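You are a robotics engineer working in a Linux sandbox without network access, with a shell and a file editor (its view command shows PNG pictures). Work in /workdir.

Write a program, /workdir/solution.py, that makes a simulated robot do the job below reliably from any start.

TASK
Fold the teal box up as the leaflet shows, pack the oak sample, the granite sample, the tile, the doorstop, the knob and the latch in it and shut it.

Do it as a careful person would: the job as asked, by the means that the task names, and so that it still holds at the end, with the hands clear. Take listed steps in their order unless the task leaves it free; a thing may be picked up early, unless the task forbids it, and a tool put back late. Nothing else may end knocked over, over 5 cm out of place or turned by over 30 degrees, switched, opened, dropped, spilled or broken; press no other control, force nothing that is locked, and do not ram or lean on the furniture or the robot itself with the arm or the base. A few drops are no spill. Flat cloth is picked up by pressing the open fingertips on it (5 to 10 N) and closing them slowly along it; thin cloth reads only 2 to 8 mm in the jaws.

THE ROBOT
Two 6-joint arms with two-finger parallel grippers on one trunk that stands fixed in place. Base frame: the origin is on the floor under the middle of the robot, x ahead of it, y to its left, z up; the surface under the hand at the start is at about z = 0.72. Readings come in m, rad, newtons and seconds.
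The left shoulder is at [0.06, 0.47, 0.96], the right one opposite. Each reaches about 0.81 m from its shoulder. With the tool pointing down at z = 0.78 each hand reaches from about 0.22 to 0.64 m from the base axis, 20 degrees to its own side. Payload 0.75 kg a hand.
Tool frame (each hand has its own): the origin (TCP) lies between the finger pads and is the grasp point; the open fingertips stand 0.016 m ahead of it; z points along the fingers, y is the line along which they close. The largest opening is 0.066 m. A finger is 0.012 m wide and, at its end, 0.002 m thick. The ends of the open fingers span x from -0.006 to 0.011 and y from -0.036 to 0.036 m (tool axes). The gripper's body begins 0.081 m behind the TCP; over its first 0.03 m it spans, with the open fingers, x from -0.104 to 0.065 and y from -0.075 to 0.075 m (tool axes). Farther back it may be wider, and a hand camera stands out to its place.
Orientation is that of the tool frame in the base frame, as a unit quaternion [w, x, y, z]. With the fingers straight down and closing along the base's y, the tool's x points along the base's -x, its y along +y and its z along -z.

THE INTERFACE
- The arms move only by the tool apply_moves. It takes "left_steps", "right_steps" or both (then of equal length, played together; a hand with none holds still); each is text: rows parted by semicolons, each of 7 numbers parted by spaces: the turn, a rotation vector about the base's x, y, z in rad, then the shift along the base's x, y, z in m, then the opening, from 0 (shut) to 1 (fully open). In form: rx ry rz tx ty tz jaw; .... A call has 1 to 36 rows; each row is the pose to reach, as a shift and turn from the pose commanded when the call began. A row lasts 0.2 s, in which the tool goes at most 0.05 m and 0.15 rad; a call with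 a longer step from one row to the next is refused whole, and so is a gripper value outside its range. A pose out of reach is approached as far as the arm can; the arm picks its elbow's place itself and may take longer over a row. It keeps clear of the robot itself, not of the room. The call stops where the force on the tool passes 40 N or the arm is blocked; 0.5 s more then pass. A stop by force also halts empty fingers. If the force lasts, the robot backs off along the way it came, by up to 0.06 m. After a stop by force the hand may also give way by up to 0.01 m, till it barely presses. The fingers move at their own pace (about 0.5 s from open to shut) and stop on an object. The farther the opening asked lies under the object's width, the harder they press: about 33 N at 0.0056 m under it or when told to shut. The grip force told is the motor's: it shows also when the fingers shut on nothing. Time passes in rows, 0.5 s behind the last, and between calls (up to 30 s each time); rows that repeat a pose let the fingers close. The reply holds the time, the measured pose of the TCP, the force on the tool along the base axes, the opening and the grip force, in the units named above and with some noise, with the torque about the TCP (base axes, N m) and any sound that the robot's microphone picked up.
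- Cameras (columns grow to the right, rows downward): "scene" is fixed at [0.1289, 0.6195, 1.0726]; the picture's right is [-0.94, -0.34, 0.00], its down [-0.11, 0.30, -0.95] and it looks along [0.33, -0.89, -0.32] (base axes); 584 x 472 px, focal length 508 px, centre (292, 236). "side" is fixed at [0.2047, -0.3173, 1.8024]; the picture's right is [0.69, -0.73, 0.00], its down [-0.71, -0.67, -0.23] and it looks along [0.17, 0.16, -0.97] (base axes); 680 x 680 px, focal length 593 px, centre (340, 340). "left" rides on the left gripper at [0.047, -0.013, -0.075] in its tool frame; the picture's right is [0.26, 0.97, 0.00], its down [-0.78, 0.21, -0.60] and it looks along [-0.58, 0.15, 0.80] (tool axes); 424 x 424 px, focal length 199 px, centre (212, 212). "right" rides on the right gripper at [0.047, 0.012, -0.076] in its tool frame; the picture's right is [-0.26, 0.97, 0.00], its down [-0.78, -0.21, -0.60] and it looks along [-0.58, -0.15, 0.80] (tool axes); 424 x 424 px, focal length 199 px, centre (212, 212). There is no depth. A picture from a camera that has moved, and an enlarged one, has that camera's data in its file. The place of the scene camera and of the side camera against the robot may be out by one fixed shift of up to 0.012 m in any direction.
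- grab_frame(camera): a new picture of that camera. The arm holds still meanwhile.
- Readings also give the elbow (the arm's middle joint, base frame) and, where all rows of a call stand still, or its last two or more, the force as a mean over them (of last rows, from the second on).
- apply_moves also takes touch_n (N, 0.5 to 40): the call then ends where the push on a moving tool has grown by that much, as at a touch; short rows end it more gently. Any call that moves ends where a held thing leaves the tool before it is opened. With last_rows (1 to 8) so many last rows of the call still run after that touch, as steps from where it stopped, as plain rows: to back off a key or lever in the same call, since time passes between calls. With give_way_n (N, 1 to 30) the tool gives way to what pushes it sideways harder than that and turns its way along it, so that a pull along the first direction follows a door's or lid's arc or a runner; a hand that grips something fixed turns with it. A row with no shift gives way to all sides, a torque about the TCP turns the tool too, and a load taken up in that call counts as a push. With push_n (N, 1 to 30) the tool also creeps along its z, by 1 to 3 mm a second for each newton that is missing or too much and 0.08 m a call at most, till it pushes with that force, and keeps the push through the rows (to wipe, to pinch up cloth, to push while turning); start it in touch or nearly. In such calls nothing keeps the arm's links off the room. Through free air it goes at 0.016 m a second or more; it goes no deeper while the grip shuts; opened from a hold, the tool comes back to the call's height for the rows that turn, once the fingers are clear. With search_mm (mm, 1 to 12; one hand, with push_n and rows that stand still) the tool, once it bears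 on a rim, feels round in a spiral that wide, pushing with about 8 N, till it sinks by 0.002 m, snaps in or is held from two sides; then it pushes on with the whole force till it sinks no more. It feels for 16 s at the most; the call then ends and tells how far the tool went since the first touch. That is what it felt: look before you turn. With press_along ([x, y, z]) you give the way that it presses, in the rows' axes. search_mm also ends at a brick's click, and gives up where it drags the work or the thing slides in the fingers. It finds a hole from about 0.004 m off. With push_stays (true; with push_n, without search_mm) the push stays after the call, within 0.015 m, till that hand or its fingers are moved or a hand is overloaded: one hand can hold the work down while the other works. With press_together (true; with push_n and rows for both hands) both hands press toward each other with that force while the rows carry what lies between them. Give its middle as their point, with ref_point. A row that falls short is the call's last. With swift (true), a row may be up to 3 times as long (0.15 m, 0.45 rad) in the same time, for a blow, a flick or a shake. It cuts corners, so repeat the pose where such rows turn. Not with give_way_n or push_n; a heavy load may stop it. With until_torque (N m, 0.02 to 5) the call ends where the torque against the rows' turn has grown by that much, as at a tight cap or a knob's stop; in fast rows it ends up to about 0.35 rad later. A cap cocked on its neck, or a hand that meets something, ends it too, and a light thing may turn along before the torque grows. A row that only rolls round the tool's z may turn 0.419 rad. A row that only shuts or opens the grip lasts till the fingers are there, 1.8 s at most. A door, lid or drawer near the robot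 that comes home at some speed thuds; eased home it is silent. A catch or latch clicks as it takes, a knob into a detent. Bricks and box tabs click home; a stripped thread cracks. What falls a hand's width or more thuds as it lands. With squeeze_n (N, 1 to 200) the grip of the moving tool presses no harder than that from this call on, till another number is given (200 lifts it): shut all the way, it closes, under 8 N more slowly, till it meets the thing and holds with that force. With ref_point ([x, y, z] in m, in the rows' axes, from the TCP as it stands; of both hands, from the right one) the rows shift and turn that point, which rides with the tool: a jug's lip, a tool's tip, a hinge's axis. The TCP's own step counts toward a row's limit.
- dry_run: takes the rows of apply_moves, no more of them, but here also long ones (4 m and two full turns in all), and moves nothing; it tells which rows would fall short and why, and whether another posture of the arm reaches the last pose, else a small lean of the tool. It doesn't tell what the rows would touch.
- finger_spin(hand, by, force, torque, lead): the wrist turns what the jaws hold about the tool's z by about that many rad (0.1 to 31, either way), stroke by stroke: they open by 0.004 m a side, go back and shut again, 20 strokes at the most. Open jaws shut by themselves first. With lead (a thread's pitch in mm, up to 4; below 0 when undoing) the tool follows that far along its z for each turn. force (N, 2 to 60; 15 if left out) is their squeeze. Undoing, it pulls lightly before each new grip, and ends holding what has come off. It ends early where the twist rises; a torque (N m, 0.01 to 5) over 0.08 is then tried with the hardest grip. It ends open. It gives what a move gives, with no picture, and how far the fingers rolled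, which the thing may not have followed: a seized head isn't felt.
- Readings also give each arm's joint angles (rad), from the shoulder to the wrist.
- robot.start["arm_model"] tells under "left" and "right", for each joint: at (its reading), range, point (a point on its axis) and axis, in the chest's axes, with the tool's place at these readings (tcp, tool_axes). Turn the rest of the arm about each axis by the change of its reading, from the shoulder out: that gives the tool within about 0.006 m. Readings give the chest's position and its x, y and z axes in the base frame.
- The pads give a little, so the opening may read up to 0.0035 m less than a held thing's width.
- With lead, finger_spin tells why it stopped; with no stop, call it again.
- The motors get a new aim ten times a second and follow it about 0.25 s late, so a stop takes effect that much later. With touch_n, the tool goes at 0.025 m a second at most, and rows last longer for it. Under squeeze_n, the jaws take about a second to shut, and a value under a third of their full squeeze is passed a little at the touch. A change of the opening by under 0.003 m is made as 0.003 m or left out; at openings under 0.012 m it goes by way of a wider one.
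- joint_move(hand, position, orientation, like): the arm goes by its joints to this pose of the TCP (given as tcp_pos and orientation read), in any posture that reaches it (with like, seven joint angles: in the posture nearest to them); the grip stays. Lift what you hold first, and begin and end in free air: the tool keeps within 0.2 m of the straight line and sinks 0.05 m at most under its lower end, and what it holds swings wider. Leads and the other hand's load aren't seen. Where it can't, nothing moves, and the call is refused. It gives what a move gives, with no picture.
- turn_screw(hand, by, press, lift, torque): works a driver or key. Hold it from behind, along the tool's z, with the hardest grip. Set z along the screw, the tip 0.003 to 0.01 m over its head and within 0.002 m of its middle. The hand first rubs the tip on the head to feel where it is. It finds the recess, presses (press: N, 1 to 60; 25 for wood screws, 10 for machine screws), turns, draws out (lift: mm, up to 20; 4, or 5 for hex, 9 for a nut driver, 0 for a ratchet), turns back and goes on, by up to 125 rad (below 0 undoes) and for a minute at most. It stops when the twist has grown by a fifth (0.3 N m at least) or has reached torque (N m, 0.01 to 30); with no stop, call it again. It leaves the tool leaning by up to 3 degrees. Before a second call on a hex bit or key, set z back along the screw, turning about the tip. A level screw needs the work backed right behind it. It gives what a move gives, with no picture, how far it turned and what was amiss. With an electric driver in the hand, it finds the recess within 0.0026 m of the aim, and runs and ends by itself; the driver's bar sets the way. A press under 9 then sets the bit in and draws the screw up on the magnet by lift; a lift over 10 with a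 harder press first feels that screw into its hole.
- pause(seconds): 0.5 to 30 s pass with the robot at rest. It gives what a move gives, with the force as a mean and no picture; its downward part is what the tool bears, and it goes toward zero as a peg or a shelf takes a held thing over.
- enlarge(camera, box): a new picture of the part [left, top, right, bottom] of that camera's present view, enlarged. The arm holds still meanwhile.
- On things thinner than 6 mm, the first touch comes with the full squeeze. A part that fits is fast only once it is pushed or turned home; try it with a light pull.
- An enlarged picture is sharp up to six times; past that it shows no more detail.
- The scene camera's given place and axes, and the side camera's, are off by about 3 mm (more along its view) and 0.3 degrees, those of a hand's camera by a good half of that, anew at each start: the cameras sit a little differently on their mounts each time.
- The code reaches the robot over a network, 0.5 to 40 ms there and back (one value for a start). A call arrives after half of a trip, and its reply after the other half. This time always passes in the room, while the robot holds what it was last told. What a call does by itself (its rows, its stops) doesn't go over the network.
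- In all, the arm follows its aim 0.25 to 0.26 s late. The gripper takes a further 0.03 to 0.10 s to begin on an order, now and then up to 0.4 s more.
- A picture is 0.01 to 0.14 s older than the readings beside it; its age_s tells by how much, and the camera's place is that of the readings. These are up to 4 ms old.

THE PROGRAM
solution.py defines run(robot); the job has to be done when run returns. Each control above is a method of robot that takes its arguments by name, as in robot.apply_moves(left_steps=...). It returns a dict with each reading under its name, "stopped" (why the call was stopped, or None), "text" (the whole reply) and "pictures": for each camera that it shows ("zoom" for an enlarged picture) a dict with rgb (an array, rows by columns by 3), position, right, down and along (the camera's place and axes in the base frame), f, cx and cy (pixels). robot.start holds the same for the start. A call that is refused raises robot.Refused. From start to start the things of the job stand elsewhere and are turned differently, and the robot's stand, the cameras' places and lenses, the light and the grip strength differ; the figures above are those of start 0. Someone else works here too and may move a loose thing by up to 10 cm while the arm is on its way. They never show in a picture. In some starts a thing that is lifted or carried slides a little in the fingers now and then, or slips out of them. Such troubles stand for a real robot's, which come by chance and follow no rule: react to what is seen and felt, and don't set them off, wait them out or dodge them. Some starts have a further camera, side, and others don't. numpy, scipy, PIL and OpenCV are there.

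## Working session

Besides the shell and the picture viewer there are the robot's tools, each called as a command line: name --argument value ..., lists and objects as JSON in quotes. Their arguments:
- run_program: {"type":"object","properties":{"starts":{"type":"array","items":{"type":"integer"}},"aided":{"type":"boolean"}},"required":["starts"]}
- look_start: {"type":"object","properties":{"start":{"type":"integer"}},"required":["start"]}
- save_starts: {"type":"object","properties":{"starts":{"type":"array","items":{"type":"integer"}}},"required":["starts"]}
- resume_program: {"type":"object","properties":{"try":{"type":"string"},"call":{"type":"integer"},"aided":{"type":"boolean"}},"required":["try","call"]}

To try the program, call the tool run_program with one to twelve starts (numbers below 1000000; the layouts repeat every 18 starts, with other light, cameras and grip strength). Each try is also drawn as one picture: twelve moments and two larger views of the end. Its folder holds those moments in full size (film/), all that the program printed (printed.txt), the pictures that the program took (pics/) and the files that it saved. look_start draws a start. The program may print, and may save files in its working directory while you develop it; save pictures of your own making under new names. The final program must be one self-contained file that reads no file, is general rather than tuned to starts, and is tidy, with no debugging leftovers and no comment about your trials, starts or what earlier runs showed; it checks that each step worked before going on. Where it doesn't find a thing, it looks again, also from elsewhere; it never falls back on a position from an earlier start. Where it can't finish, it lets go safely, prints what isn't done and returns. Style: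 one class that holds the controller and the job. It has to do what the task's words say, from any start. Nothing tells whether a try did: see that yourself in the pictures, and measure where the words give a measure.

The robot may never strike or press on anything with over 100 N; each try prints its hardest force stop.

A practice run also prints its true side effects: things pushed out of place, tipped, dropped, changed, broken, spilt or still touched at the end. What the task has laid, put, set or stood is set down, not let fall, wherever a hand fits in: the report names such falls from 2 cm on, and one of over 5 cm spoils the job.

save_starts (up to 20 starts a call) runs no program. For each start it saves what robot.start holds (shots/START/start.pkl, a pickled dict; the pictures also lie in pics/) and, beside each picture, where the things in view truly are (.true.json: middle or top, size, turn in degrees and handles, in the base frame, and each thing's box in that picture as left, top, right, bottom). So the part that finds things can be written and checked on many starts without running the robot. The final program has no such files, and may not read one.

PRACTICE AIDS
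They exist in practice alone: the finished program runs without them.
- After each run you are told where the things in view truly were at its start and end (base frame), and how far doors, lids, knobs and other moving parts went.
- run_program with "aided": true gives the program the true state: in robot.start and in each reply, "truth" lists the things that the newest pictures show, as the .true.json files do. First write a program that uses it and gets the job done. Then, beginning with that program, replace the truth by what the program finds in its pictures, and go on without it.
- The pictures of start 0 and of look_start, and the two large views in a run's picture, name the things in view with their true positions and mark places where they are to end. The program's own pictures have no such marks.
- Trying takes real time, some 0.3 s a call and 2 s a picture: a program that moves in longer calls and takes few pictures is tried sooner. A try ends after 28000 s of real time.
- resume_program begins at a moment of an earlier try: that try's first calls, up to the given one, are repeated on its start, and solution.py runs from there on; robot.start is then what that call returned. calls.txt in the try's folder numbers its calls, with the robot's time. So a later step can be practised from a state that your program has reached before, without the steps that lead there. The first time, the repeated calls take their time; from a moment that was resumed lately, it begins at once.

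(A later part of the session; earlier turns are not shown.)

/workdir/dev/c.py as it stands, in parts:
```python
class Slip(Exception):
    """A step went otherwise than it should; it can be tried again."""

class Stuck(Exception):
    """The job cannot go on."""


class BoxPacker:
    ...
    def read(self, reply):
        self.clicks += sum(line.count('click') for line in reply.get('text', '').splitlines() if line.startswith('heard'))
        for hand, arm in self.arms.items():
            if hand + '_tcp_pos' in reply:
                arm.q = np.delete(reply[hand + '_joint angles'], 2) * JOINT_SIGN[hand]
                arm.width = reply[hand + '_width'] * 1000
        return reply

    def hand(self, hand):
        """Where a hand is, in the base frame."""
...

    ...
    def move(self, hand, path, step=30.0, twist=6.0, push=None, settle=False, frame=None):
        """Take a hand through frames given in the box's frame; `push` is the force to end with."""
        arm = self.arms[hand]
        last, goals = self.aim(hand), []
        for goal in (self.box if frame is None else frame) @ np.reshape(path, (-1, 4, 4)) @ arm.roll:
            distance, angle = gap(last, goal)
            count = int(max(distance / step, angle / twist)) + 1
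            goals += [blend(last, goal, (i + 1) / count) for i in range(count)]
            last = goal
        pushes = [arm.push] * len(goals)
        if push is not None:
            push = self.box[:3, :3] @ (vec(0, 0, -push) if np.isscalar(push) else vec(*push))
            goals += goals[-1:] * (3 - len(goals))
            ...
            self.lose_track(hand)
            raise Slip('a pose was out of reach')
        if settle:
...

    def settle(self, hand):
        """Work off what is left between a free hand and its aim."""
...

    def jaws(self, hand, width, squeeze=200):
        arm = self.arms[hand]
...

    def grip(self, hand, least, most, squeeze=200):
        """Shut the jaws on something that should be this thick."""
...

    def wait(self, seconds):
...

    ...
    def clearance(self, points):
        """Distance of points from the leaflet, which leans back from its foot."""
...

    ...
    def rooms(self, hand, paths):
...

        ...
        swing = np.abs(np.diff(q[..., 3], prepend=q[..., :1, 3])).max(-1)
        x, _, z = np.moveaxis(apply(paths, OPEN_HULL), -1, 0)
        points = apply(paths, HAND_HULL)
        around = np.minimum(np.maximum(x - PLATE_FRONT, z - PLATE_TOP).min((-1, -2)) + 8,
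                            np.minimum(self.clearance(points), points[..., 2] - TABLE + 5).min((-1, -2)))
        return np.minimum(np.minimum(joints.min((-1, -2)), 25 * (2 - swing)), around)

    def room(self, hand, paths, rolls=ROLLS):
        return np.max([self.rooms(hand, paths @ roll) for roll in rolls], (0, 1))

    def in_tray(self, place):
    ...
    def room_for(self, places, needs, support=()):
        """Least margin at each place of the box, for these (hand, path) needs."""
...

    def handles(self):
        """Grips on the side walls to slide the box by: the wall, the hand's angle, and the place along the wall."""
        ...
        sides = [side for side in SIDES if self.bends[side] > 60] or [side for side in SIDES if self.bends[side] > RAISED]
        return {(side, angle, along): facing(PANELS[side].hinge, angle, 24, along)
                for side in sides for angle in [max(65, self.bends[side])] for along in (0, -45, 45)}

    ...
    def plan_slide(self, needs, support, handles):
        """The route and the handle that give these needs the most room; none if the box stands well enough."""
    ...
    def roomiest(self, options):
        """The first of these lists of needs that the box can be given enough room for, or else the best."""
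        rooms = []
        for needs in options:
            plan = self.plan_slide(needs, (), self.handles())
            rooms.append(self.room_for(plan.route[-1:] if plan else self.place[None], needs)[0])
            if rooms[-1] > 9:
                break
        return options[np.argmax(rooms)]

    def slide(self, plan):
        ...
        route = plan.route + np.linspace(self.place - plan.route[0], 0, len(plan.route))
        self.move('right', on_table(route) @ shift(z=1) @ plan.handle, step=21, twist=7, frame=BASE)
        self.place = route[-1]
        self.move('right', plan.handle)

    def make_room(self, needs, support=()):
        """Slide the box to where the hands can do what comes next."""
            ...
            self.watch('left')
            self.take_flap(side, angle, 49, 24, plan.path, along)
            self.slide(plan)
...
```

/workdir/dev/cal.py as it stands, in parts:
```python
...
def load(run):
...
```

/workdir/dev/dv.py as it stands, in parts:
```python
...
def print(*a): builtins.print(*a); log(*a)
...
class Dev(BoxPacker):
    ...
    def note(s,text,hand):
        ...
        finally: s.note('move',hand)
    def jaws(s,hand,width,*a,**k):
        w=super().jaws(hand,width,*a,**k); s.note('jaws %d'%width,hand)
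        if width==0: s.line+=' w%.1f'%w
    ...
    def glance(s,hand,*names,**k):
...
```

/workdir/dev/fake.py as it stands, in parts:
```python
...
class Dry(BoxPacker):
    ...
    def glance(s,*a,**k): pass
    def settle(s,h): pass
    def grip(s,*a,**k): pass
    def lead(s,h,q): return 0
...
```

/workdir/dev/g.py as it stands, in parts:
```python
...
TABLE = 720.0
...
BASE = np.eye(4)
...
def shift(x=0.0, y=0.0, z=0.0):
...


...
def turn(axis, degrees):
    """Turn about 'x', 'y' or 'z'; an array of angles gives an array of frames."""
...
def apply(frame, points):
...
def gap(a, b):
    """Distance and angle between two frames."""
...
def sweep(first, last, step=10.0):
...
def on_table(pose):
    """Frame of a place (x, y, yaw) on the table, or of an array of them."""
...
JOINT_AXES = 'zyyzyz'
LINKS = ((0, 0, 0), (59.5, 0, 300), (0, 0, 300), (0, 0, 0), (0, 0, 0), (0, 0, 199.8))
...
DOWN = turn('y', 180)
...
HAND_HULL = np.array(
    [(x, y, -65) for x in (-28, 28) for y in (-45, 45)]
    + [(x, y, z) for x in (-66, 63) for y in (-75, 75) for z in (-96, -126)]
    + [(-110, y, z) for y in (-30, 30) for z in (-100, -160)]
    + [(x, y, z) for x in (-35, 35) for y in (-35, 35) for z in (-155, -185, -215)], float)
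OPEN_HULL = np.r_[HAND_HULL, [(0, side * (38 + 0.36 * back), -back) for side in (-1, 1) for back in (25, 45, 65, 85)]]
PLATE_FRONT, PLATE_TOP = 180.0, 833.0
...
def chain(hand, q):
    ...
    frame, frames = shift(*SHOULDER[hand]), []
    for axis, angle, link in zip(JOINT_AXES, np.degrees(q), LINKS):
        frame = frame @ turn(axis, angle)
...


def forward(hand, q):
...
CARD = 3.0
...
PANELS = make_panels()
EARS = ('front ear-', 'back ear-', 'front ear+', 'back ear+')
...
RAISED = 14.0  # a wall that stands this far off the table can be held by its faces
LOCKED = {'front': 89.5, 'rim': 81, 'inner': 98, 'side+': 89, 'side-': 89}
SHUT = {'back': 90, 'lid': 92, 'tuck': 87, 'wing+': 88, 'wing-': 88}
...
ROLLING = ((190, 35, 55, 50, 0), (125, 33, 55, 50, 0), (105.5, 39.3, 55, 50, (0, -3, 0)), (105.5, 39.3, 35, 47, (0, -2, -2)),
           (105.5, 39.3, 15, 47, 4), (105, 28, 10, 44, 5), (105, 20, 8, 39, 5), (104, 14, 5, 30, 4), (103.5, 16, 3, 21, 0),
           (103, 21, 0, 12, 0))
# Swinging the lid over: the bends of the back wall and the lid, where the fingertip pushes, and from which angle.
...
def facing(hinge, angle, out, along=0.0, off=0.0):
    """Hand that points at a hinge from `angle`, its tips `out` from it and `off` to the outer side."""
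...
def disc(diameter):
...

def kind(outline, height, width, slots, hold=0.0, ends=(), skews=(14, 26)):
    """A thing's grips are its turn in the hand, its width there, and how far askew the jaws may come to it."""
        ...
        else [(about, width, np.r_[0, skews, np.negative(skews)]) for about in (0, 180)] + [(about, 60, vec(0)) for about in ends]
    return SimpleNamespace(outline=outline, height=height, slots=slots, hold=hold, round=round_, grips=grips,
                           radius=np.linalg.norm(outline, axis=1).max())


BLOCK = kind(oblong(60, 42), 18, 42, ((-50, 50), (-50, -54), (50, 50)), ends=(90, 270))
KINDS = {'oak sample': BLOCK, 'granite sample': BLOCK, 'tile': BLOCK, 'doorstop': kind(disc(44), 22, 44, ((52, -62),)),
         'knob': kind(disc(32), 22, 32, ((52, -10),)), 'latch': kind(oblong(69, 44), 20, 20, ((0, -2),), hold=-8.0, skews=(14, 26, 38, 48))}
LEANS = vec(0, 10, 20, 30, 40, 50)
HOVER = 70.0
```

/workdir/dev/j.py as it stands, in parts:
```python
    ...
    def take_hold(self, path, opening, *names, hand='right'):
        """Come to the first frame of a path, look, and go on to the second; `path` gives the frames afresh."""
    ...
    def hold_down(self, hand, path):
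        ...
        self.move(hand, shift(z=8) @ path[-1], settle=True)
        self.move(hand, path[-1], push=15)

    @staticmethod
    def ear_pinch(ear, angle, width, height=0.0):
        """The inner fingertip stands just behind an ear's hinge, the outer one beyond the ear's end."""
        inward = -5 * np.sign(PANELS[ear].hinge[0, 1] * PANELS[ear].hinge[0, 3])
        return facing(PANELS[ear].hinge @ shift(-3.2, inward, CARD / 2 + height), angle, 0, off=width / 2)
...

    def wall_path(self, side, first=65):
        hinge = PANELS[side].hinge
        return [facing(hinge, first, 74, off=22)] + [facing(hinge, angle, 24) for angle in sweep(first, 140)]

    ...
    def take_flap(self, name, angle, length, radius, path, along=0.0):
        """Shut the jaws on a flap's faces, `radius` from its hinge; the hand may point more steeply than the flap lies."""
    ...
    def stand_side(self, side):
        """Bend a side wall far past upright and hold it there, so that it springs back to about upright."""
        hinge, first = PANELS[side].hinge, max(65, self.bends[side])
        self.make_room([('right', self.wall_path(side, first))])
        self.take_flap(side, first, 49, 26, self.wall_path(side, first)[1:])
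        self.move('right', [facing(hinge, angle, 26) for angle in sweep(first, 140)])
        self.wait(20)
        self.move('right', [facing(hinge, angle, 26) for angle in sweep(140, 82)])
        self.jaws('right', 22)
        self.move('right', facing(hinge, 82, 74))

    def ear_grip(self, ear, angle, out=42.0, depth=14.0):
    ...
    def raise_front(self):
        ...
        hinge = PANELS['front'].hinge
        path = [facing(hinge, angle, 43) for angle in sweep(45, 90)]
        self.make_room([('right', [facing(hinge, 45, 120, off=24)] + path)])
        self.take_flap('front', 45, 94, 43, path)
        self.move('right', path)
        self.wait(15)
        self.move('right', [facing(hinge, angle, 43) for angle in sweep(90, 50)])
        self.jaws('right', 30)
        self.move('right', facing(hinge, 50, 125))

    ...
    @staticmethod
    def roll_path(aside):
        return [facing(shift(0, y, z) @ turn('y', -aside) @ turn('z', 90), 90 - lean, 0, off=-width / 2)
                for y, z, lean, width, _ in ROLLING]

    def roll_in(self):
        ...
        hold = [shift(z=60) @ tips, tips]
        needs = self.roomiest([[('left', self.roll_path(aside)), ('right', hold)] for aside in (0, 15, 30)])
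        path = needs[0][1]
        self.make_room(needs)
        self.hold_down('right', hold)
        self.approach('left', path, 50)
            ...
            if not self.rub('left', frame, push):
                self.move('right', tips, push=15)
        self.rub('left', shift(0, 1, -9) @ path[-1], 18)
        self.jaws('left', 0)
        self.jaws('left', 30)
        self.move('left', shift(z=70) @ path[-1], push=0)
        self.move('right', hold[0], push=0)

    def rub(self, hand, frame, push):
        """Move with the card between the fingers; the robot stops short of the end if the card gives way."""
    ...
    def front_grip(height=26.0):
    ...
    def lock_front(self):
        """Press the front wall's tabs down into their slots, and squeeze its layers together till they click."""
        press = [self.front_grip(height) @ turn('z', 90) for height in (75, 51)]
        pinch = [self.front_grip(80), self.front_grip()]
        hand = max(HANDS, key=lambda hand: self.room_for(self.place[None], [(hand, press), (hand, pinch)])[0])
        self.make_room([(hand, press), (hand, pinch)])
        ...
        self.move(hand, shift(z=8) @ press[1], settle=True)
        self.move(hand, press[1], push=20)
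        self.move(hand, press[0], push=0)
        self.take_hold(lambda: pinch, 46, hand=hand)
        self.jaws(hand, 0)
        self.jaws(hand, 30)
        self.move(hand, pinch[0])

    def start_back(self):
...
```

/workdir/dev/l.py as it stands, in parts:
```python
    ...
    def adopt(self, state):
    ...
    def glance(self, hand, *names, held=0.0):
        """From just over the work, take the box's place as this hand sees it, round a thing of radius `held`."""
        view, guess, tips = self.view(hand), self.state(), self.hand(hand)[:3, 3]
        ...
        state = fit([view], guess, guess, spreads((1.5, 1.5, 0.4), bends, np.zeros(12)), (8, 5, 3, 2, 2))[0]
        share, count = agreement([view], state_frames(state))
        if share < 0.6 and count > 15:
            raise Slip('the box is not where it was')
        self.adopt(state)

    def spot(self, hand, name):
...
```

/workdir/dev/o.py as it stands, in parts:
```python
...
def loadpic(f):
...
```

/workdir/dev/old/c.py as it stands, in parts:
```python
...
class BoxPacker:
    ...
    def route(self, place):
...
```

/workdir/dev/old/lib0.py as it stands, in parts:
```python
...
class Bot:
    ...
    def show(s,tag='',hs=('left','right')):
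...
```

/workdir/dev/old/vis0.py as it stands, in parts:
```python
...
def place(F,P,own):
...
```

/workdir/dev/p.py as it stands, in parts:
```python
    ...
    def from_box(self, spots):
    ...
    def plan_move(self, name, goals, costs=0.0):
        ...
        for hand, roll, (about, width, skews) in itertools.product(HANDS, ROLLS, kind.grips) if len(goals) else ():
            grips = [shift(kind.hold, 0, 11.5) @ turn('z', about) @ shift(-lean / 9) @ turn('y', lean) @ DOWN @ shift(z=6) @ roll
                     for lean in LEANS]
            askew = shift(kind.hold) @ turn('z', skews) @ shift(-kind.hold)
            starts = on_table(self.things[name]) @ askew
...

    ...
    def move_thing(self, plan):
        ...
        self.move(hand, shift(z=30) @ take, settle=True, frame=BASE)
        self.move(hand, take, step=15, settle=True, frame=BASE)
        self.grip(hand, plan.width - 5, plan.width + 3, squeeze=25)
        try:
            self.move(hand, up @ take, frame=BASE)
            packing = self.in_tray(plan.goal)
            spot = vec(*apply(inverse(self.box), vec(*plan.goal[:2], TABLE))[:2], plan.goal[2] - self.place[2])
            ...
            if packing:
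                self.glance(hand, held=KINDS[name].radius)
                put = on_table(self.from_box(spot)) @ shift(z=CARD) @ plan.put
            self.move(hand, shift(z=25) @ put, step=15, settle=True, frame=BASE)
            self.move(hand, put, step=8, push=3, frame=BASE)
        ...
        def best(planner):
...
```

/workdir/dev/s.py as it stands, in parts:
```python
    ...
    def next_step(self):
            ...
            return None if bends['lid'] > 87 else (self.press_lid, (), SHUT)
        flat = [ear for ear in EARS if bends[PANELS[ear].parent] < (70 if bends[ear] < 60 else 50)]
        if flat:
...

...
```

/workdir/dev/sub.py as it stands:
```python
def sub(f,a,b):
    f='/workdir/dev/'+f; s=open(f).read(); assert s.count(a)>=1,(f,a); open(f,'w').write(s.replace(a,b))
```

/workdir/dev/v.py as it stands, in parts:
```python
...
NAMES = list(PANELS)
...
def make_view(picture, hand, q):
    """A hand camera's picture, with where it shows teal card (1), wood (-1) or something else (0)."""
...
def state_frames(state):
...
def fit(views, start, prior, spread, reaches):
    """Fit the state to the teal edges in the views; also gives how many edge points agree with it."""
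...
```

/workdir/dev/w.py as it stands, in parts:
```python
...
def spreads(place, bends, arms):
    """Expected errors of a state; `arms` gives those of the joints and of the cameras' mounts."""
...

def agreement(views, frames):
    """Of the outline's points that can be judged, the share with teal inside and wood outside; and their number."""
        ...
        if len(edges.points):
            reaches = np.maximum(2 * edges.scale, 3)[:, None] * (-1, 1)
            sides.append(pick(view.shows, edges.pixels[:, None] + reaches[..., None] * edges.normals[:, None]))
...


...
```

View /workdir/start0/pics/000_side.png

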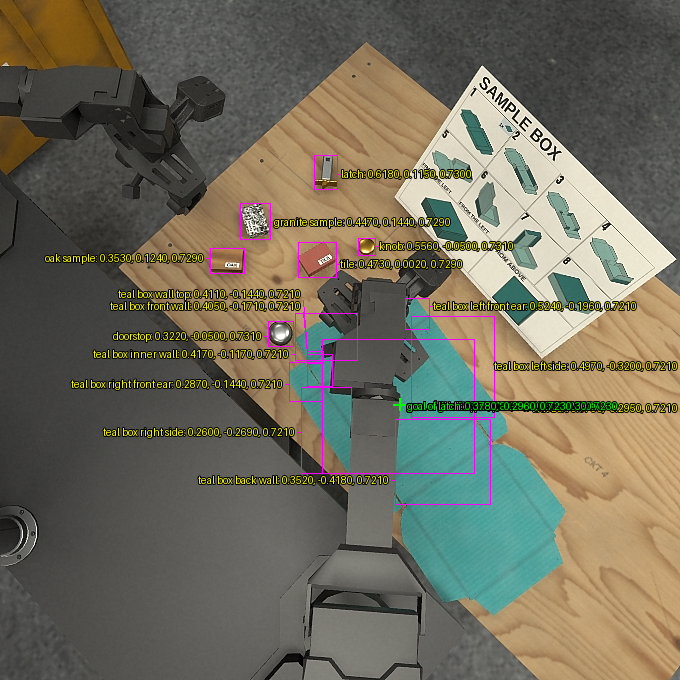

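```bash
cd /workdir/dev; python3 - <<'EOF'
from sub import sub
sub('w.py','def agreement(views, frames):','def agreement(views, frames, slack=2):')
sub('w.py','np.maximum(2 * edges.scale, 3)','np.maximum(slack * edges.scale, 3)')
EOF
cat > t3.py <<'EOF'
exec(open("/workdir/dev/cal.py").read().rsplit("if __name__",1)[0])
rng=np.random.default_rng(0); rows=[]
for run in sys.argv[1:]:
    R,L,rec,pics=load(run)
    for r,f in zip(rec,pics):
        if r['by']!='glance': continue
        v=make_view(loadpic(f),r['hand'],r['q']); g=r['state']; out=[]
        def go(g,reach):
            s=fit([v],g,g,spreads((1.5,1.5,.4),[1.5*(n!='floor') for n in NAMES],np.zeros(12)),reach)[0]; fr=state_frames(s)
            return (*agreement([v],fr),*agreement([v],fr,7),np.linalg.norm((s-g)[:2]))
        a=go(g,(8,5,3,2,2)); b=go(g,(14,8,5,3,2)); det=[]
        for d in(15,30,60):
          k=0
          for _ in range(4):
            h=g.copy(); t=rng.uniform(0,6.3); h[:2]+=d*np.cos(t),d*np.sin(t); c=go(h,(14,8,5,3,2)); k+=max(c[0],c[2])<.65 and c[3]>15
          det.append(k/4)
        rows.append((*a,*b,*det))
        if min(a[0],b[0])<.8 or b[3]<20 or b[4]>3.5: print(run,r['n'],r['hand'][0],'%.2f %d %.2f %d %.1f | %.2f %d %.2f %d %.1f |'%(*a,*b),det)
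rows=np.array(rows); print(len(rows),np.round(rows.mean(0),2).tolist())
EOF
python3 t3.py 056_start6 056_start3 056_start12
```

```text
056_start6 173 r 0.78 57 0.73 62 1.7 | 0.76 58 0.73 62 1.8 | [1.0, 1.0, 1.0]
056_start6 226 r 0.97 226 0.89 226 3.6 | 1.00 206 0.98 198 3.7 | [np.float64(0.5), np.float64(0.5), 1.0]
056_start6 342 l 0.69 66 0.98 54 0.6 | 0.69 66 0.98 54 0.5 | [np.float64(0.5), 1.0, 1.0]
056_start6 416 l 0.89 17 1.00 13 0.9 | 0.89 17 1.00 13 1.3 | [np.float64(0.0), 0.5, 1.0]
056_start6 525 l 0.64 41 1.00 30 2.9 | 0.71 37 1.00 29 2.5 | [1.0, 1.0, 1.0]
056_start6 550 l 0.55 48 1.00 27 2.4 | 0.55 48 1.00 27 2.4 | [np.float64(0.75), 1.0, 1.0]
056_start6 602 l 0.74 41 1.00 31 1.7 | 1.00 30 1.00 32 1.4 | [np.float64(0.0), np.float64(0.75), 1.0]
056_start3 406 l 0.81 52 0.99 78 2.9 | 0.78 57 0.99 79 3.1 | [np.float64(0.0), np.float64(0.5), 1.0]
056_start3 447 l 0.71 65 0.92 64 1.0 | 0.71 65 0.92 65 0.9 | [np.float64(0.5), np.float64(0.5), 1.0]
056_start3 476 l 0.69 63 0.93 57 0.6 | 0.68 62 0.92 58 0.6 | [np.float64(0.25), np.float64(0.75), 1.0]
056_start12 149 r 0.93 40 0.96 44 0.3 | 0.82 61 0.64 60 7.4 | [np.float64(0.0), 1.0, 1.0]
056_start12 170 r 0.79 72 0.58 63 2.0 | 0.79 72 0.59 62 2.1 | [1.0, 1.0, 1.0]
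056_start12 208 r 0.98 186 0.99 189 3.9 | 0.98 186 0.99 189 3.9 | [np.float64(0.25), 1.0, 1.0]
056_start12 345 l 0.56 80 1.00 61 0.5 | 0.56 80 1.00 61 0.6 | [np.float64(0.5), 1.0, 1.0]
056_start12 362 l 0.43 109 1.00 62 1.5 | 0.43 110 1.00 61 1.6 | [np.float64(0.25), 1.0, 1.0]
75 [0.9, 87.69, 0.9, 88.53, 1.52, 0.91, 87.92, 0.9, 88.32, 1.61, 0.44, 0.87, 0.97]
```

```bash
cd /workdir/dev; python3 - <<'EOF'
from sub import sub
sub('g.py',"for axis, angle, link in zip(JOINT_AXES, np.degrees(q), LINKS):","for axis, angle, link in zip(JOINT_AXES, np.moveaxis(np.degrees(q), -1, 0), LINKS):")
sub('g.py',"""(105, 20, 8, 39, 5), (104, 14, 5, 30, 4), (103.5, 16, 3, 21, 0),
           (103, 21, 0, 12, 0))""","""(105, 20, 4, 39, 5), (104, 15, -4, 29, 3), (103.5, 15, -3, 20, 0),
           (103, 17, 2, 10, 0))""")
sub('g.py',"def kind(outline, height, width, slots, hold=0.0, ends=(), skews=(14, 26)):","def kind(outline, height, width, slots, hold=0.0, ends=(), skews=(14, 26), domed=False):")
sub('g.py',"hold=hold, round=round_, grips=grips,\n                           radius","hold=hold, round=round_, grips=grips,\n                           domed=domed, radius")
sub('g.py',"""KINDS = {'oak sample': BLOCK, 'granite sample': BLOCK, 'tile': BLOCK, 'doorstop': kind(disc(44), 22, 44, ((52, -62),)),
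         'knob': kind(disc(32), 22, 32, ((52, -10),)), 'latch': kind(""","""KINDS = {'oak sample': BLOCK, 'granite sample': BLOCK, 'tile': BLOCK,
         'doorstop': kind(disc(44), 22, 44, ((52, -62),), domed=True), 'knob': kind(disc(32), 22, 32, ((52, -10),)),
         'latch': kind(""")
sub('c.py',"""                arm.width = reply[hand + '_width'] * 1000
""","""                arm.width, arm.force = reply[hand + '_width'] * 1000, reply[hand + '_force']
""")
sub('c.py',"""    def jaws(self, hand, width""","""    def press(self, hand, frame, newtons):
        \"\"\"Press a hand down at a frame, till about this force is felt.\"\"\"
        push = newtons / 4
        for _ in range(3):
            self.move(hand, frame, push=push)
            missing = newtons - self.arms[hand].force[2]
            if missing < 3:
                return
            push = min(push + 0.8 * missing, 30)

    def jaws(self, hand, width""")
sub('c.py',"""        x, _, z = np.moveaxis(apply(paths, OPEN_HULL), -1, 0)
        points = apply(paths, HAND_HULL)
        around = np.minimum(np.maximum(x - PLATE_FRONT, z - PLATE_TOP).min((-1, -2)) + 8,
                            np.minimum(self.clearance(points), points[..., 2] - TABLE + 5).min((-1, -2)))
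        return np.minimum(np.minimum(joints.min((-1, -2)), 25 * (2 - swing)), around)
""","""        points = apply(paths, HAND_HULL)
        around = np.minimum(self.clearance(points), points[..., 2] - TABLE + 5).min((-1, -2))
        rooms = np.minimum(np.minimum(joints.min((-1, -2)), 25 * (2 - swing)), around)
        near = (rooms > -15) & (points[..., 0].min((-1, -2)) < PLATE_FRONT + 45)
        x, _, z = np.moveaxis(apply(forward(hand, q[near]), OPEN_HULL), -1, 0)  # the robot goes by its own readings
        rooms[near] = np.minimum(rooms[near], np.maximum(x - PLATE_FRONT, z - PLATE_TOP).min((-1, -2)) + 4)
        return rooms
""")
sub('c.py',"facing(PANELS[side].hinge, angle, 24, along)","facing(PANELS[side].hinge, angle, HANDLE, along)")
sub('c.py',"self.take_flap(side, angle, 49, 24, plan.path, along)","self.take_flap(side, angle, 49, HANDLE, plan.path, along)")
sub('g.py',"LOCKED = {","HANDLE = 33.0  # how far from its hinge a side wall is held to slide the box\nLOCKED = {")
sub('c.py',"""        self.move('right', on_table(route) @ shift(z=1) @ plan.handle, step=21, twist=7, frame=BASE)
        self.place = route[-1]
        self.move('right', plan.handle)
""","""        frames = on_table(route) @ plan.handle
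        try:
            self.move('right', shift(z=1) @ frames, step=21, twist=7, frame=BASE)
            self.place = route[-1]
        except OutOfReach:
            self.place = route[max(np.argmin([gap(frame, self.hand('right'))[0] for frame in frames]) - 1, 0)]
        self.move('right', plan.handle)
""")
sub('c.py',"raise Slip('a pose was out of reach')","raise OutOfReach('a pose was out of reach')")
sub('c.py',"class Stuck(","class OutOfReach(Slip):\n    \"\"\"A hand did not get to where it should.\"\"\"\n\n\nclass Stuck(")
sub('l.py',"""        share, count = agreement([view], state_frames(state))
        if share < 0.6 and count > 15:
            raise Slip('the box is not where it was')
        self.adopt(state)
""","""        (fine, _), (rough, count) = (agreement([view], state_frames(state), slack) for slack in (2, 7))
        if max(fine, rough) < 0.65 and count > 15:
            raise Slip('the box is not where it was')
        if not held:
            self.adopt(state)
""")
sub('l.py',"From just over the work, take the box's place as this hand sees it, round a thing of radius `held`.","From just over the work, take the box's place as this hand sees it; past a thing of radius `held`, only check it.")
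sub('j.py',"self.move(hand, path[-1], push=15)","self.press(hand, path[-1], 20)")
sub('j.py',"""        path = [facing(hinge, angle, 43) for angle in sweep(45, 90)]
        self.make_room([('right', [facing(hinge, 45, 120, off=24)] + path)])
        self.take_flap('front', 45, 94, 43, path)
        self.move('right', path)
        self.wait(15)
        self.move('right', [facing(hinge, angle, 43) for angle in sweep(90, 50)])
""","""        path = [facing(hinge, angle, 34) for angle in sweep(45, 90)]
        self.make_room([('right', [facing(hinge, 45, 120, off=24)] + path)])
        self.take_flap('front', 45, 94, 43, path)
        self.jaws('right', 10)
        self.move('right', path[0], step=6)
        self.grip('right', 1.2, 6)
        self.move('right', path)
        self.wait(15)
        self.move('right', [facing(hinge, angle, 34) for angle in sweep(90, 50)])
""")
sub('j.py',"""    def roll_path(aside):
        return [facing(shift(0, y, z) @ turn('y', -aside) @ turn('z', 90), 90 - lean, 0, off=-width / 2)
                for y, z, lean, width, _ in ROLLING]
""","""    def astride(aside, y, z, lean, width):
        \"\"\"The fingers stand astride the front wall, the outer one's tip at y and z; the hand leans along it by `aside`.\"\"\"
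        return facing(shift(0, y, z) @ turn('y', -aside) @ turn('z', 90), 90 - lean, 0, off=-width / 2)
""")
sub('j.py',"""        needs = self.roomiest([[('left', self.roll_path(aside)), ('right', hold)] for aside in (0, 15, 30)])
        path = needs[0][1]
        self.make_room(needs)
""","""        options = {aside: [('left', [self.astride(aside, *key[:4]) for key in ROLLING]), ('right', hold)] for aside in (0, 15, 30)}
        aside = self.roomiest(options)
        path = options[aside][0][1]
        self.make_room(options[aside])
""")
sub('c.py',"""        \"\"\"The first of these lists of needs that the box can be given enough room for, or else the best.\"\"\"
        rooms = []
        for needs in options:
            plan = self.plan_slide(needs, (), self.handles())
            rooms.append(self.room_for(plan.route[-1:] if plan else self.place[None], needs)[0])
            if rooms[-1] > 9:
                break
        return options[np.argmax(rooms)]
""","""        \"\"\"The key of the first of these lists of needs that the box can be given enough room for, or else of the best.\"\"\"
        rooms = {}
        for key, needs in options.items():
            plan = self.plan_slide(needs, (), self.handles())
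            rooms[key] = self.room_for(plan.route[-1:] if plan else self.place[None], needs)[0]
            if rooms[key] > 9:
                break
        return max(rooms, key=rooms.get)
""")
sub('j.py',"""                self.move('right', tips, push=15)
        self.rub('left', shift(0, 1, -9) @ path[-1], 18)
        self.jaws('left', 0)
        self.jaws('left', 30)
        self.move('left', shift(z=70) @ path[-1], push=0)
        self.move('right', hold[0], push=0)
""","""                self.press('right', tips, 20)
        self.seat_tabs('left', aside)
        self.move('right', hold[0], push=0)

    def seat_tabs(self, hand, aside):
        \"\"\"Squeeze the front wall's layers together, so that the tabs get over their slots, and stroke them down.\"\"\"
        for _ in range(3):
            width = self.jaws(hand, 0)
            if width < 9.6:
                break
            self.jaws(hand, width + 5)  # rocking the fingers lifts the tabs, which scrape on the floor
            self.rub(hand, self.astride(aside, 103.5, 15, -6, width + 4), 0)
            self.jaws(hand, 0)
            self.rub(hand, self.astride(aside, 103, 17, 5, (width + 9) / 2), 0)
        for height in (12, 7):
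            self.jaws(hand, 0)
            self.jaws(hand, 0, squeeze=6)
            self.rub(hand, self.astride(aside, 103, height, 0, 9), 8)
        self.jaws(hand, 24, squeeze=6)
        self.move(hand, self.astride(aside, 110, 90, 0, 24), push=0)
""")
sub('j.py',"""        \"\"\"Press the front wall's tabs down into their slots, and squeeze its layers together till they click.\"\"\"
        press = [self.front_grip(height) @ turn('z', 90) for height in (75, 51)]
        pinch = [self.front_grip(80), self.front_grip()]
""","""        \"\"\"Press on the front wall's top, so that its tabs click into their slots; if they don't, seat them anew.\"\"\"
        press = [self.front_grip(height) @ turn('z', 90) for height in (75, 51)]
        pinch = [self.front_grip(80), self.front_grip(18)]
""")
sub('j.py',"""        self.move(hand, press[1], push=20)
        self.move(hand, press[0], push=0)
        self.take_hold(lambda: pinch, 46, hand=hand)
        self.jaws(hand, 0)
        self.jaws(hand, 30)
        self.move(hand, pinch[0])
""","""        self.press(hand, press[1], 25)
        self.move(hand, press[0], push=0)
        if not self.locked:
            self.take_hold(lambda: pinch, 46, hand=hand)
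            self.seat_tabs(hand, 0)
""")
sub('j.py',"""        hinge, first = PANELS[side].hinge, max(65, self.bends[side])
        self.make_room([('right', self.wall_path(side, first))])
        self.take_flap(side, first, 49, 26, self.wall_path(side, first)[1:])
        self.move('right', [facing(hinge, angle, 26) for angle in sweep(first, 140)])
        self.wait(20)
        self.move('right', [facing(hinge, angle, 26) for angle in sweep(140, 82)])
""","""        hinge, first = PANELS[side].hinge, max(65, self.bends[side])
        top = 140 if max(self.bends[ear] for ear in EARS if PANELS[ear].parent == side) < 50 else 92  # ears meet the floor
        path = self.wall_path(side, first, top)
        self.make_room([('right', path)])
        self.take_flap(side, first, 49, 26, path[1:])
        self.move('right', path[1:])
        self.wait(20)
        self.move('right', [facing(hinge, angle, 26) for angle in sweep(top, 82)])
""")
sub('j.py',"""    def wall_path(self, side, first=65):
        hinge = PANELS[side].hinge
        return [facing(hinge, first, 74, off=22)] + [facing(hinge, angle, 24) for angle in sweep(first, 140)]""","""    @staticmethod
    def wall_path(side, first=65, top=140):
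        hinge = PANELS[side].hinge
        return [facing(hinge, first, 74, off=22)] + [facing(hinge, angle, 26) for angle in sweep(first, top)]""")
sub('s.py',"flat = [ear for ear in EARS if bends[PANELS[ear].parent] < (70 if bends[ear] < 60 else 50)]","flat = [ear for ear in EARS if bends[PANELS[ear].parent] < 70]")
sub('p.py',"""            grips = [shift(kind.hold, 0, 11.5) @ turn('z', about) @ shift(-lean / 9) @ turn('y', lean) @ DOWN @ shift(z=6) @ roll
                     for lean in LEANS]
""","""            grips = [shift(kind.hold, 0, 7.5 + lean / 20 if kind.domed else 11.5) @ turn('z', about) @ shift(-lean / 9)
                     @ turn('y', lean) @ DOWN @ shift(z=6) @ roll for lean in LEANS]
""")
sub('p.py',"""        self.move(hand, take, step=15, settle=True, frame=BASE)
        self.grip(hand, plan.width - 5, plan.width + 3, squeeze=25)
        try:
            self.move(hand, up @ take, frame=BASE)
""","""        if KINDS[name].domed:  # only its foot can be held, with the fingertips on the table
            self.move(hand, shift(z=7) @ take, step=15, settle=True, frame=BASE)
            self.move(hand, take, push=4, frame=BASE)
        else:
            self.move(hand, take, step=15, settle=True, frame=BASE)
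        self.grip(hand, plan.width - 5, plan.width + 3, squeeze=25)
        try:
            self.move(hand, up @ take, push=0, frame=BASE)
""")
sub('p.py',"""                self.glance(hand, held=KINDS[name].radius)
                put = on_table(self.from_box(spot)) @ shift(z=CARD) @ plan.put
""","""                self.glance(hand, held=KINDS[name].radius)
""")
sub('dv.py',"    def jaws(s,hand,width,*a,**k):","    def jaws(s,hand,width,*a,**k):\n        if k.get('squeeze',99)<7: w=super().jaws(hand,width,*a,**k); s.note('jaws %d soft'%width,hand); return w")
sub('fake.py',"    def settle(s,h): pass","    def settle(s,h): pass\n    def jaws(s,h,w,**k): return super().jaws(h,w,**k) if k.get('squeeze')==7 else min(super().jaws(h,w,**k),9)")
EOF
time ./dry; ./mk dev start_back 056_start3 324
```

```text
0 slides 6 calls 369 rows 2744 12s
1 slides 4 FAIL roll_in () there is no room for the left hand room -53 [ 380. -340.    8.]
2 slides 9 turnEf-[38,-32,8]!0 rollI[41,-16,-32]!-6{l2:rub} pack[34,-4,8]!5 calls 400 rows 2970 19s
3 slides 9 calls 395 rows 2665 13s
4 slides 9 stanSs+!3 stanSs-[40,-64,56]!7 calls 406 rows 2865 15s
5 slides 8 calls 384 rows 2658 11s
6 slides 7 calls 376 rows 2634 12s
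7 slides 8 calls 387 rows 2689 11s
8 slides 8 calls 396 rows 2736 11s
9 slides 7 calls 377 rows 2678 11s
10 slides 8 calls 389 rows 2888 11s
11 slides 9 calls 406 rows 2898 12s
12 slides 7 raisSf-[46,-60,24]!6 calls 380 rows 2794 10s
13 slides 8 calls 394 rows 2704 11s
14 slides 9 calls 397 rows 2779 13s
15 slides 9 turnEf-[36,-28,0]!3 calls 397 rows 2828 14s
16 slides 8 calls 386 rows 2794 11s
17 slides 8 rollI[56,-4,-8]!6 calls 390 rows 2843 17s
real	1m56.109s
user	3m28.628s
sys	0m14.776s
```

resume_program --try "056_start3" --call 324 --aided true

```text
start 3: the program ran to its end; ended at 1289 s after 319 calls; force stops 1, the hardest at 40 N; side effects: none; picture: runs/057_start3/film.png
truly, at the start (base frame, m): teal box middle [0.367, -0.092, 0.721], turned -158.0 degrees; oak sample middle [0.277, 0.293, 0.729], turned 31.0 degrees; teal box inside top [0.368, -0.094, 0.723], turned -158.0 degrees; granite sample middle [0.437, 0.394, 0.729], turned -49.0 degrees; tile middle [0.593, 0.184, 0.729], turned 82.0 degrees; doorstop middle [0.347, 0.387, 0.731], turned 165.0 degrees; knob middle [0.327, 0.209, 0.731], turned -171.0 degrees; latch middle [0.418, 0.268, 0.73], turned 136.0 degrees; teal box front wall middle [0.319, 0.024, 0.721], turned to -0.0 degrees (shut 90.0, open 0.0); teal box wall top middle [0.308, 0.05, 0.721], turned to -0.0 degrees (shut 90.0, open 0.0); teal box right front ear middle [0.207, -0.021, 0.721], turned to -0.0 degrees (shut 90.0, open 0.0); teal box inner wall middle [0.298, 0.075, 0.721], turned to 0.0 degrees (shut 90.0, open 0.0); teal box right side middle [0.255, -0.139, 0.721], turned to 0.0 degrees (shut 90.0, open 0.0); teal box left front ear middle [0.43, 0.072, 0.721], turned to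 -0.0 degrees (shut 90.0, open 0.0); teal box left side middle [0.479, -0.046, 0.721], turned to 0.0 degrees (shut 90.0, open 0.0); teal box back wall middle [0.415, -0.209, 0.721], turned to -0.0 degrees (shut 90.0, open 0.0)
truly, at the end (base frame, m): teal box middle [0.364, -0.041, 0.721], turned -173.0 degrees; oak sample middle [0.408, 0.015, 0.732], turned 97.0 degrees; teal box inside top [0.364, -0.043, 0.723], turned -173.0 degrees; granite sample middle [0.307, -0.001, 0.732], turned 97.0 degrees; tile middle [0.321, -0.099, 0.732], turned 97.0 degrees; doorstop middle [0.423, -0.095, 0.734], turned -89.0 degrees; knob middle [0.418, -0.042, 0.734], turned -44.0 degrees; latch middle [0.365, -0.041, 0.733], turned -83.0 degrees; teal box lid flap middle [0.401, -0.359, 0.84], turned to 74.4 degrees (shut 90.0, open 0.0); teal box right lid wing middle [0.297, -0.281, 0.8], turned to 82.1 degrees (shut 90.0, open 0.0); teal box lid middle [0.391, -0.274, 0.781], turned to -1.1 degrees (shut 90.0, open 0.0); teal box left lid wing middle [0.485, -0.259, 0.8], turned to 81.8 degrees (shut 90.0, open 0.0); teal box right back ear middle [0.307, -0.147, 0.746], turned to 89.8 degrees (shut 90.0, open 0.0); teal box back wall middle [0.378, -0.165, 0.732], turned to 24.8 degrees (shut 90.0, open 0.0); teal box left back ear middle [0.445, -0.131, 0.747], turned to 90.0 degrees (shut 90.0, open 0.0)
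truly, parts that move: teal box front wall turns from 90 (shut) to 0 (open) degrees: -0 at the start, -3.2 to 91 on the way, 89.5 at the end; teal box wall top turns from 90 (shut) to 0 (open) degrees: -0 at the start, -0.2 to 98.8 on the way, 80.2 at the end; teal box right front ear turns from 90 (shut) to 0 (open) degrees: -0 at the start, -4.6 to 157.7 on the way, 89.6 at the end; teal box inner wall turns from 90 (shut) to 0 (open) degrees: 0 at the start, 0 to 108.9 on the way, 98.9 at the end; teal box right side turns from 90 (shut) to 0 (open) degrees: 0 at the start, -0.2 to 137.6 on the way, 89.2 at the end; teal box left front ear turns from 90 (shut) to 0 (open) degrees: -0 at the start, -6.5 to 157.7 on the way, 89.7 at the end; teal box left side turns from 90 (shut) to 0 (open) degrees: 0 at the start, -0.1 to 138.8 on the way, 88.7 at the end; teal box back wall turns from 90 (shut) to 0 (open) degrees: -0 at the start, -0.7 to 26.8 on the way, 24.8 at the end
roll in did not work: stopped in row 1 (right hand): the force on the tool passed its limit at 40 N (the readings are from after the stop); the commanded pose is now the measured one
324 roll_in  w1.9 >[340 -100 -8] (339 err[-9 -2 0]  a[0.98 0.98]) (372 err[-7 -2 -0] rim 72/57 inner 15/28 a[0.98 0.96]) | front 52 rim 57 inner 28
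372 roll_in  w8.4 w8.4 <click, click> w8.4 (405 err[-9 -2 0]  a[0.99 0.99]) | front 90 rim 80 inner 99 s- 89 s+ 89
405 start_back  w8.5 (420 err[-10 -1 -1]  a[0.98 0.98]) | back 25
420 pack  gran:l[-5 -4 0] w41.4 | 
439 pack  knob:l[-9 -4] w29.3 | 
460 pack  latc:l[-7 -1 -1] w19.2 | 
477 pack  oak :l[-7 -1 1] w40.9 | 
496 pack  w2.1 >[350 -20 8] (515 err[-9 -1 -0]  a[0.95 0.95]) door:l[-7 -5] w42.4 | 
537 pack  tile:l[-5 -5 -0] w41.4 (562 err[-9 -1 -0]  a[0.98 0.98]) | 
562 bend_wing w+ w2.5 (578 err[-9 -1 -1]  a[0.93 0.93]) | w+ 82 tuck -8
578 bend_wing w- w2.9 (593 err[-7 0 -1]  a[0.97 0.98]) | w- 82
593 bend_tuck  w2.1 (609 err[-8 0 -1]  a[0.99 0.99]) | tuck 74
swing lid did not work: the box is not where it was
609 swing_lid  (617 err[-8 -1 -1] back 16/25 lid 12/-1 a[0.99 0.98]) | 
swing lid did not work: the box is not where it was
617 swing_lid  (625 err[-8 -1 -1]  a[0.97 0.99]) | 
swing lid did not work: the box is not where it was
625 swing_lid  (633 err[-8 -1 -1]  a[0.99 0.99]) | 
swing lid did not work: the box is not where it was
633 swing_lid  (641 err[-8 -1 -1]  a[0.99 0.98]) | 
Not done (swing lid keeps failing): the box is not shut; not packed: nothing.
END calls 643 t 1289 cpu 52 {'oak ': '50 50 12', 'gran': '-52 47 12', 'tile': '-50 -52 12', 'door': '52 -61 14', 'knob': '53 -8 14', 'latc': '1 0 13'}
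```

```bash
cd /workdir/dev; ./fl 057 324 405 130 | sed -n '11,60p' | grep -v "survey\|glance"; python3 - <<'EOF'
import sys; sys.argv=['x','057']
exec(open('/workdir/dev/show.py').read())
print([r['n'] for r in rec if r['by']=='glance'][-4:])
EOF
python3 show.py 057 611 627
```

```text
344 r move w0.0 e[1 1 0] F[3 3 -4] box[9 3 0 0] 
345 r move w0.0 e[1 2 1] F[-2 -4 8] box[10 4 0 0] 
346 r move w0.0 e[1 2 1] F[-2 -1 16] box[10 4 0 0] 
347 r move w0.0 e[1 2 0] F[-1 -3 19] box[10 4 0 0] 
351 l move w49.6 e[3 1 0] F[-4 3 3] box[9 2 0 0] front 70 rim 63
352 l move w49.9 e[3 2 -0] F[-5 5 4] box[9 2 0 0] front 82 rim 56
353 l move w47.3 e[4 -1 3] F[-3 4 5] box[9 2 0 0] front 90 rim 64 fe- 99 inner 5 fe+ 98
354 l move w46.9 e[4 2 1] F[-5 7 7] box[9 2 0 0] rim 87 inner 10 s- 90 s+ 90
355 l move w44.1 e[4 1 2] F[-4 6 8] box[9 2 0 0] rim 94 fe- 96 inner 26 s- 92 fe+ 96 s+ 92
356 l move w39.6 e[0 -1 -1] F[-4 4 5] box[9 2 0 0] rim 99 fe- 93 inner 43 fe+ 93
357 l move w29.3 e[-1 -3 0] F[-6 8 6] box[9 2 0 0] inner 57
STOP stopped in row 1 (right hand): the force on the tool passed its limit at 40 N (the readings are from after the stop); the 
358 l move w25.2 e[0 0 0] F[-2 2 2] box[9 1 0 0] rim 97 fe- 90 inner 63 fe+ 90
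roll in did not work: stopped in row 1 (right hand): the force on the tool passed its limit at 40 N (the readings are from after t
359 l jaws 41 w41.7 e[0 0 -0] F[-5 5 -0] box[8 8 0 0] front 88 rim 91 inner 46 s+ 89
360 l move w43.7 e[-2 8 -33] F[12 -13 -20] box[7 16 1 6] front 86 rim 82 inner 49 back 6
STOP stopped in row 3 (left hand): the arm was blocked (hand on the other arm); the commanded pose is now the measured one
362 l jaws 59 w59.7 e[-1 0 -1] F[4 -5 1] box[10 1 2 0] front 55 rim 57 inner 28 s- 82 s+ 83
363 l move w59.5 e[2 -7 13] F[0 0 -4] box[9 1 2 0] front 52 back -0
365 r move w0.0 e[3 3 5] F[3 4 -4] box[9 1 2 0] 
324 roll_in  w1.9 >[340 -100 -8] (339 err[-9 -2 0]  a[0.98 0.98]) (372 err[-7 -2 -0] rim 72/57 inner 15/28 a[0.98 0.96]) | front 5
== 372 roll_in 
375 r move w0.0 e[0 0 1] F[-2 -2 3] box[7 3 0 0] 
376 r move w0.0 e[1 1 1] F[-2 -4 11] box[8 4 0 0] 
377 r move w0.0 e[1 1 0] F[-2 -2 19] box[8 4 0 0] 
381 l move w49.6 e[1 0 -1] F[-3 3 2] box[7 4 0 0] front 60
382 l move w50.1 e[3 1 -2] F[-5 7 2] box[7 4 0 0] front 87 rim 55 fe- 93 fe+ 91
383 l move w47.3 e[4 2 -1] F[-3 7 2] box[7 4 0 0] front 85 rim 59 fe+ 93
384 l move w46.9 e[4 1 1] F[-5 7 8] box[7 4 0 0] front 91 rim 57 fe- 102 inner 44 fe+ 99 s+ 85
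385 l move w44.2 e[0 1 -5] F[-5 7 4] box[7 4 0 0] front 87 rim 85 fe- 89 inner 46 fe+ 89 s+ 88
386 l move w40.4 e[-2 0 -4] F[-2 2 2] box[7 4 0 0] rim 88 inner 55
387 l move w29.4 e[-1 0 -3] F[-7 9 5] box[7 5 0 0] rim 95 inner 62
388 l move w22.8 e[-1 -1 -3] F[9 -13 -7] box[7 5 0 0] rim 87 inner 77
389 l move w13.3 e[-2 0 -6] F[7 -8 -10] box[7 5 0 0] front 89 rim 71 inner 103
390 l jaws 0 w8.4 e[-2 2 -6] F[6 -9 -10] box[7 5 0 0] inner 109
391 l jaws 0 w8.4 e[-2 2 -6] F[5 -8 -10] box[7 5 0 0] 
392 l jaws 0 soft w8.9 e[-2 1 -5] F[5 -8 -10] box[7 5 0 0] 
! heard: click, click
393 l move w9.2 e[-2 1 -3] F[-5 8 10] box[7 5 0 0] rim 80 inner 100
394 l jaws 0 w8.4 e[-2 1 -2] F[-2 3 12] box[7 5 0 0] 
395 l jaws 0 soft w8.9 e[-2 1 -2] F[-1 3 11] box[7 5 0 0] 
396 l move w9.2 e[-1 0 1] F[-4 6 19] box[7 5 0 0] 
397 l jaws 24 soft w21.7 e[0 2 1] F[-5 7 19] box[7 5 0 0] 
398 l move w24.1 e[1 -2 0] F[0 0 -3] box[7 5 0 0] 
399 r move w0.0 e[-2 -1 -3] F[-1 0 -4] box[7 3 0 0] 
372 roll_in  w8.4 w8.4 <click, click> w8.4 (405 err[-9 -2 0]  a[0.99 0.99]) | front 90 rim 80 inner 99 s- 89 s+ 89
[612, 620, 628, 636]Traceback (most recent call last):
  File "/workdir/dev/show.py", line 12, in <module>
    v,r=getview(int(a.rstrip('t'))); s=true_state(r) if a[-1]=='t' else r['state']
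        ~~~~~~~^^^^^^^^^^^^^^^^^^^^
  File "/workdir/dev/show.py", line 6, in getview
    i=[r['n'] for r in rec].index(n); r=rec[i]; v=make_view(loadpic(pics[i+len(pics)-len(rec)]),r['hand'],r['q']); set_camera(v,r['state'][ERRORS[r['hand']]]); return v,r
ValueError: 611 is not in list
```

View /tmp/a.png

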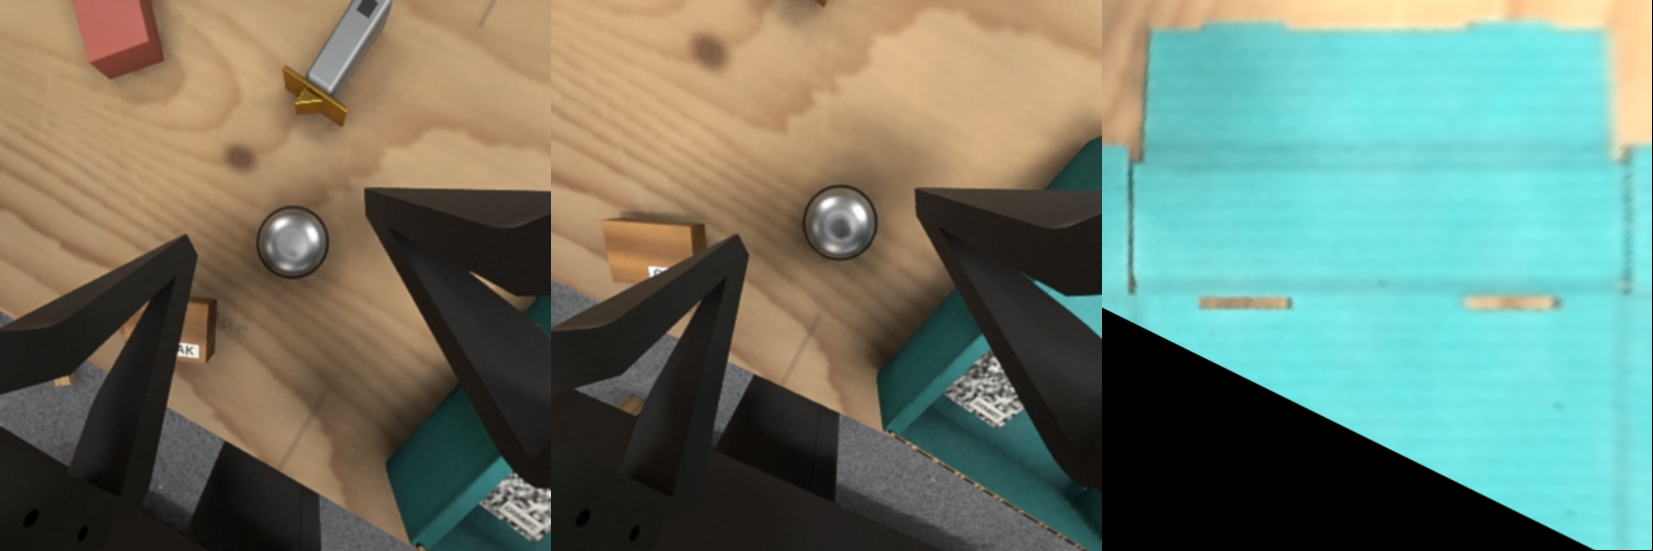

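```bash
cd /workdir/dev; python3 show.py 057 612 617 616; ./fl 057 609 617 150; grep "^1 " /tmp/dry.txt | cut -c1-500
```

```text
== 609 swing_lid 
612 glance by[0.0 0.0 0.0] err[-8.0 -0.4 -0.8] fe- 86/90 fe+ 86/90 be- 94/90 be+ 96/90
swing lid did not work: the box is not where it was
613 r move w26.0 e[-1 -1 1] F[4 4 -3] box[8 0 1 0] 
617 survey at[356 -42 6] by[0 0 0] err[-8.3 -0.7 -0.7] agree[0.99 0.98] fe- 86/90 fe+ 85/90 back 16/25 be- 93/90 lid 12/-1 be+ 96/90
609 swing_lid  (617 err[-8 -1 -1] back 16/25 lid 12/-1 a[0.99 0.98]) | 
== 617 swing_lid 
1 [tip_Ef-, raisSf-[46,-32,0], stanSs-, tip_Eb+, raisSb+[43,-34,-24], stanSs+, turnEf-[41,-32,24], turnEf+[38,-34,8], starF, raisF, curlR] FAIL roll_in () there is no room for the left hand room -53 [ 380. -340.    8.]
```

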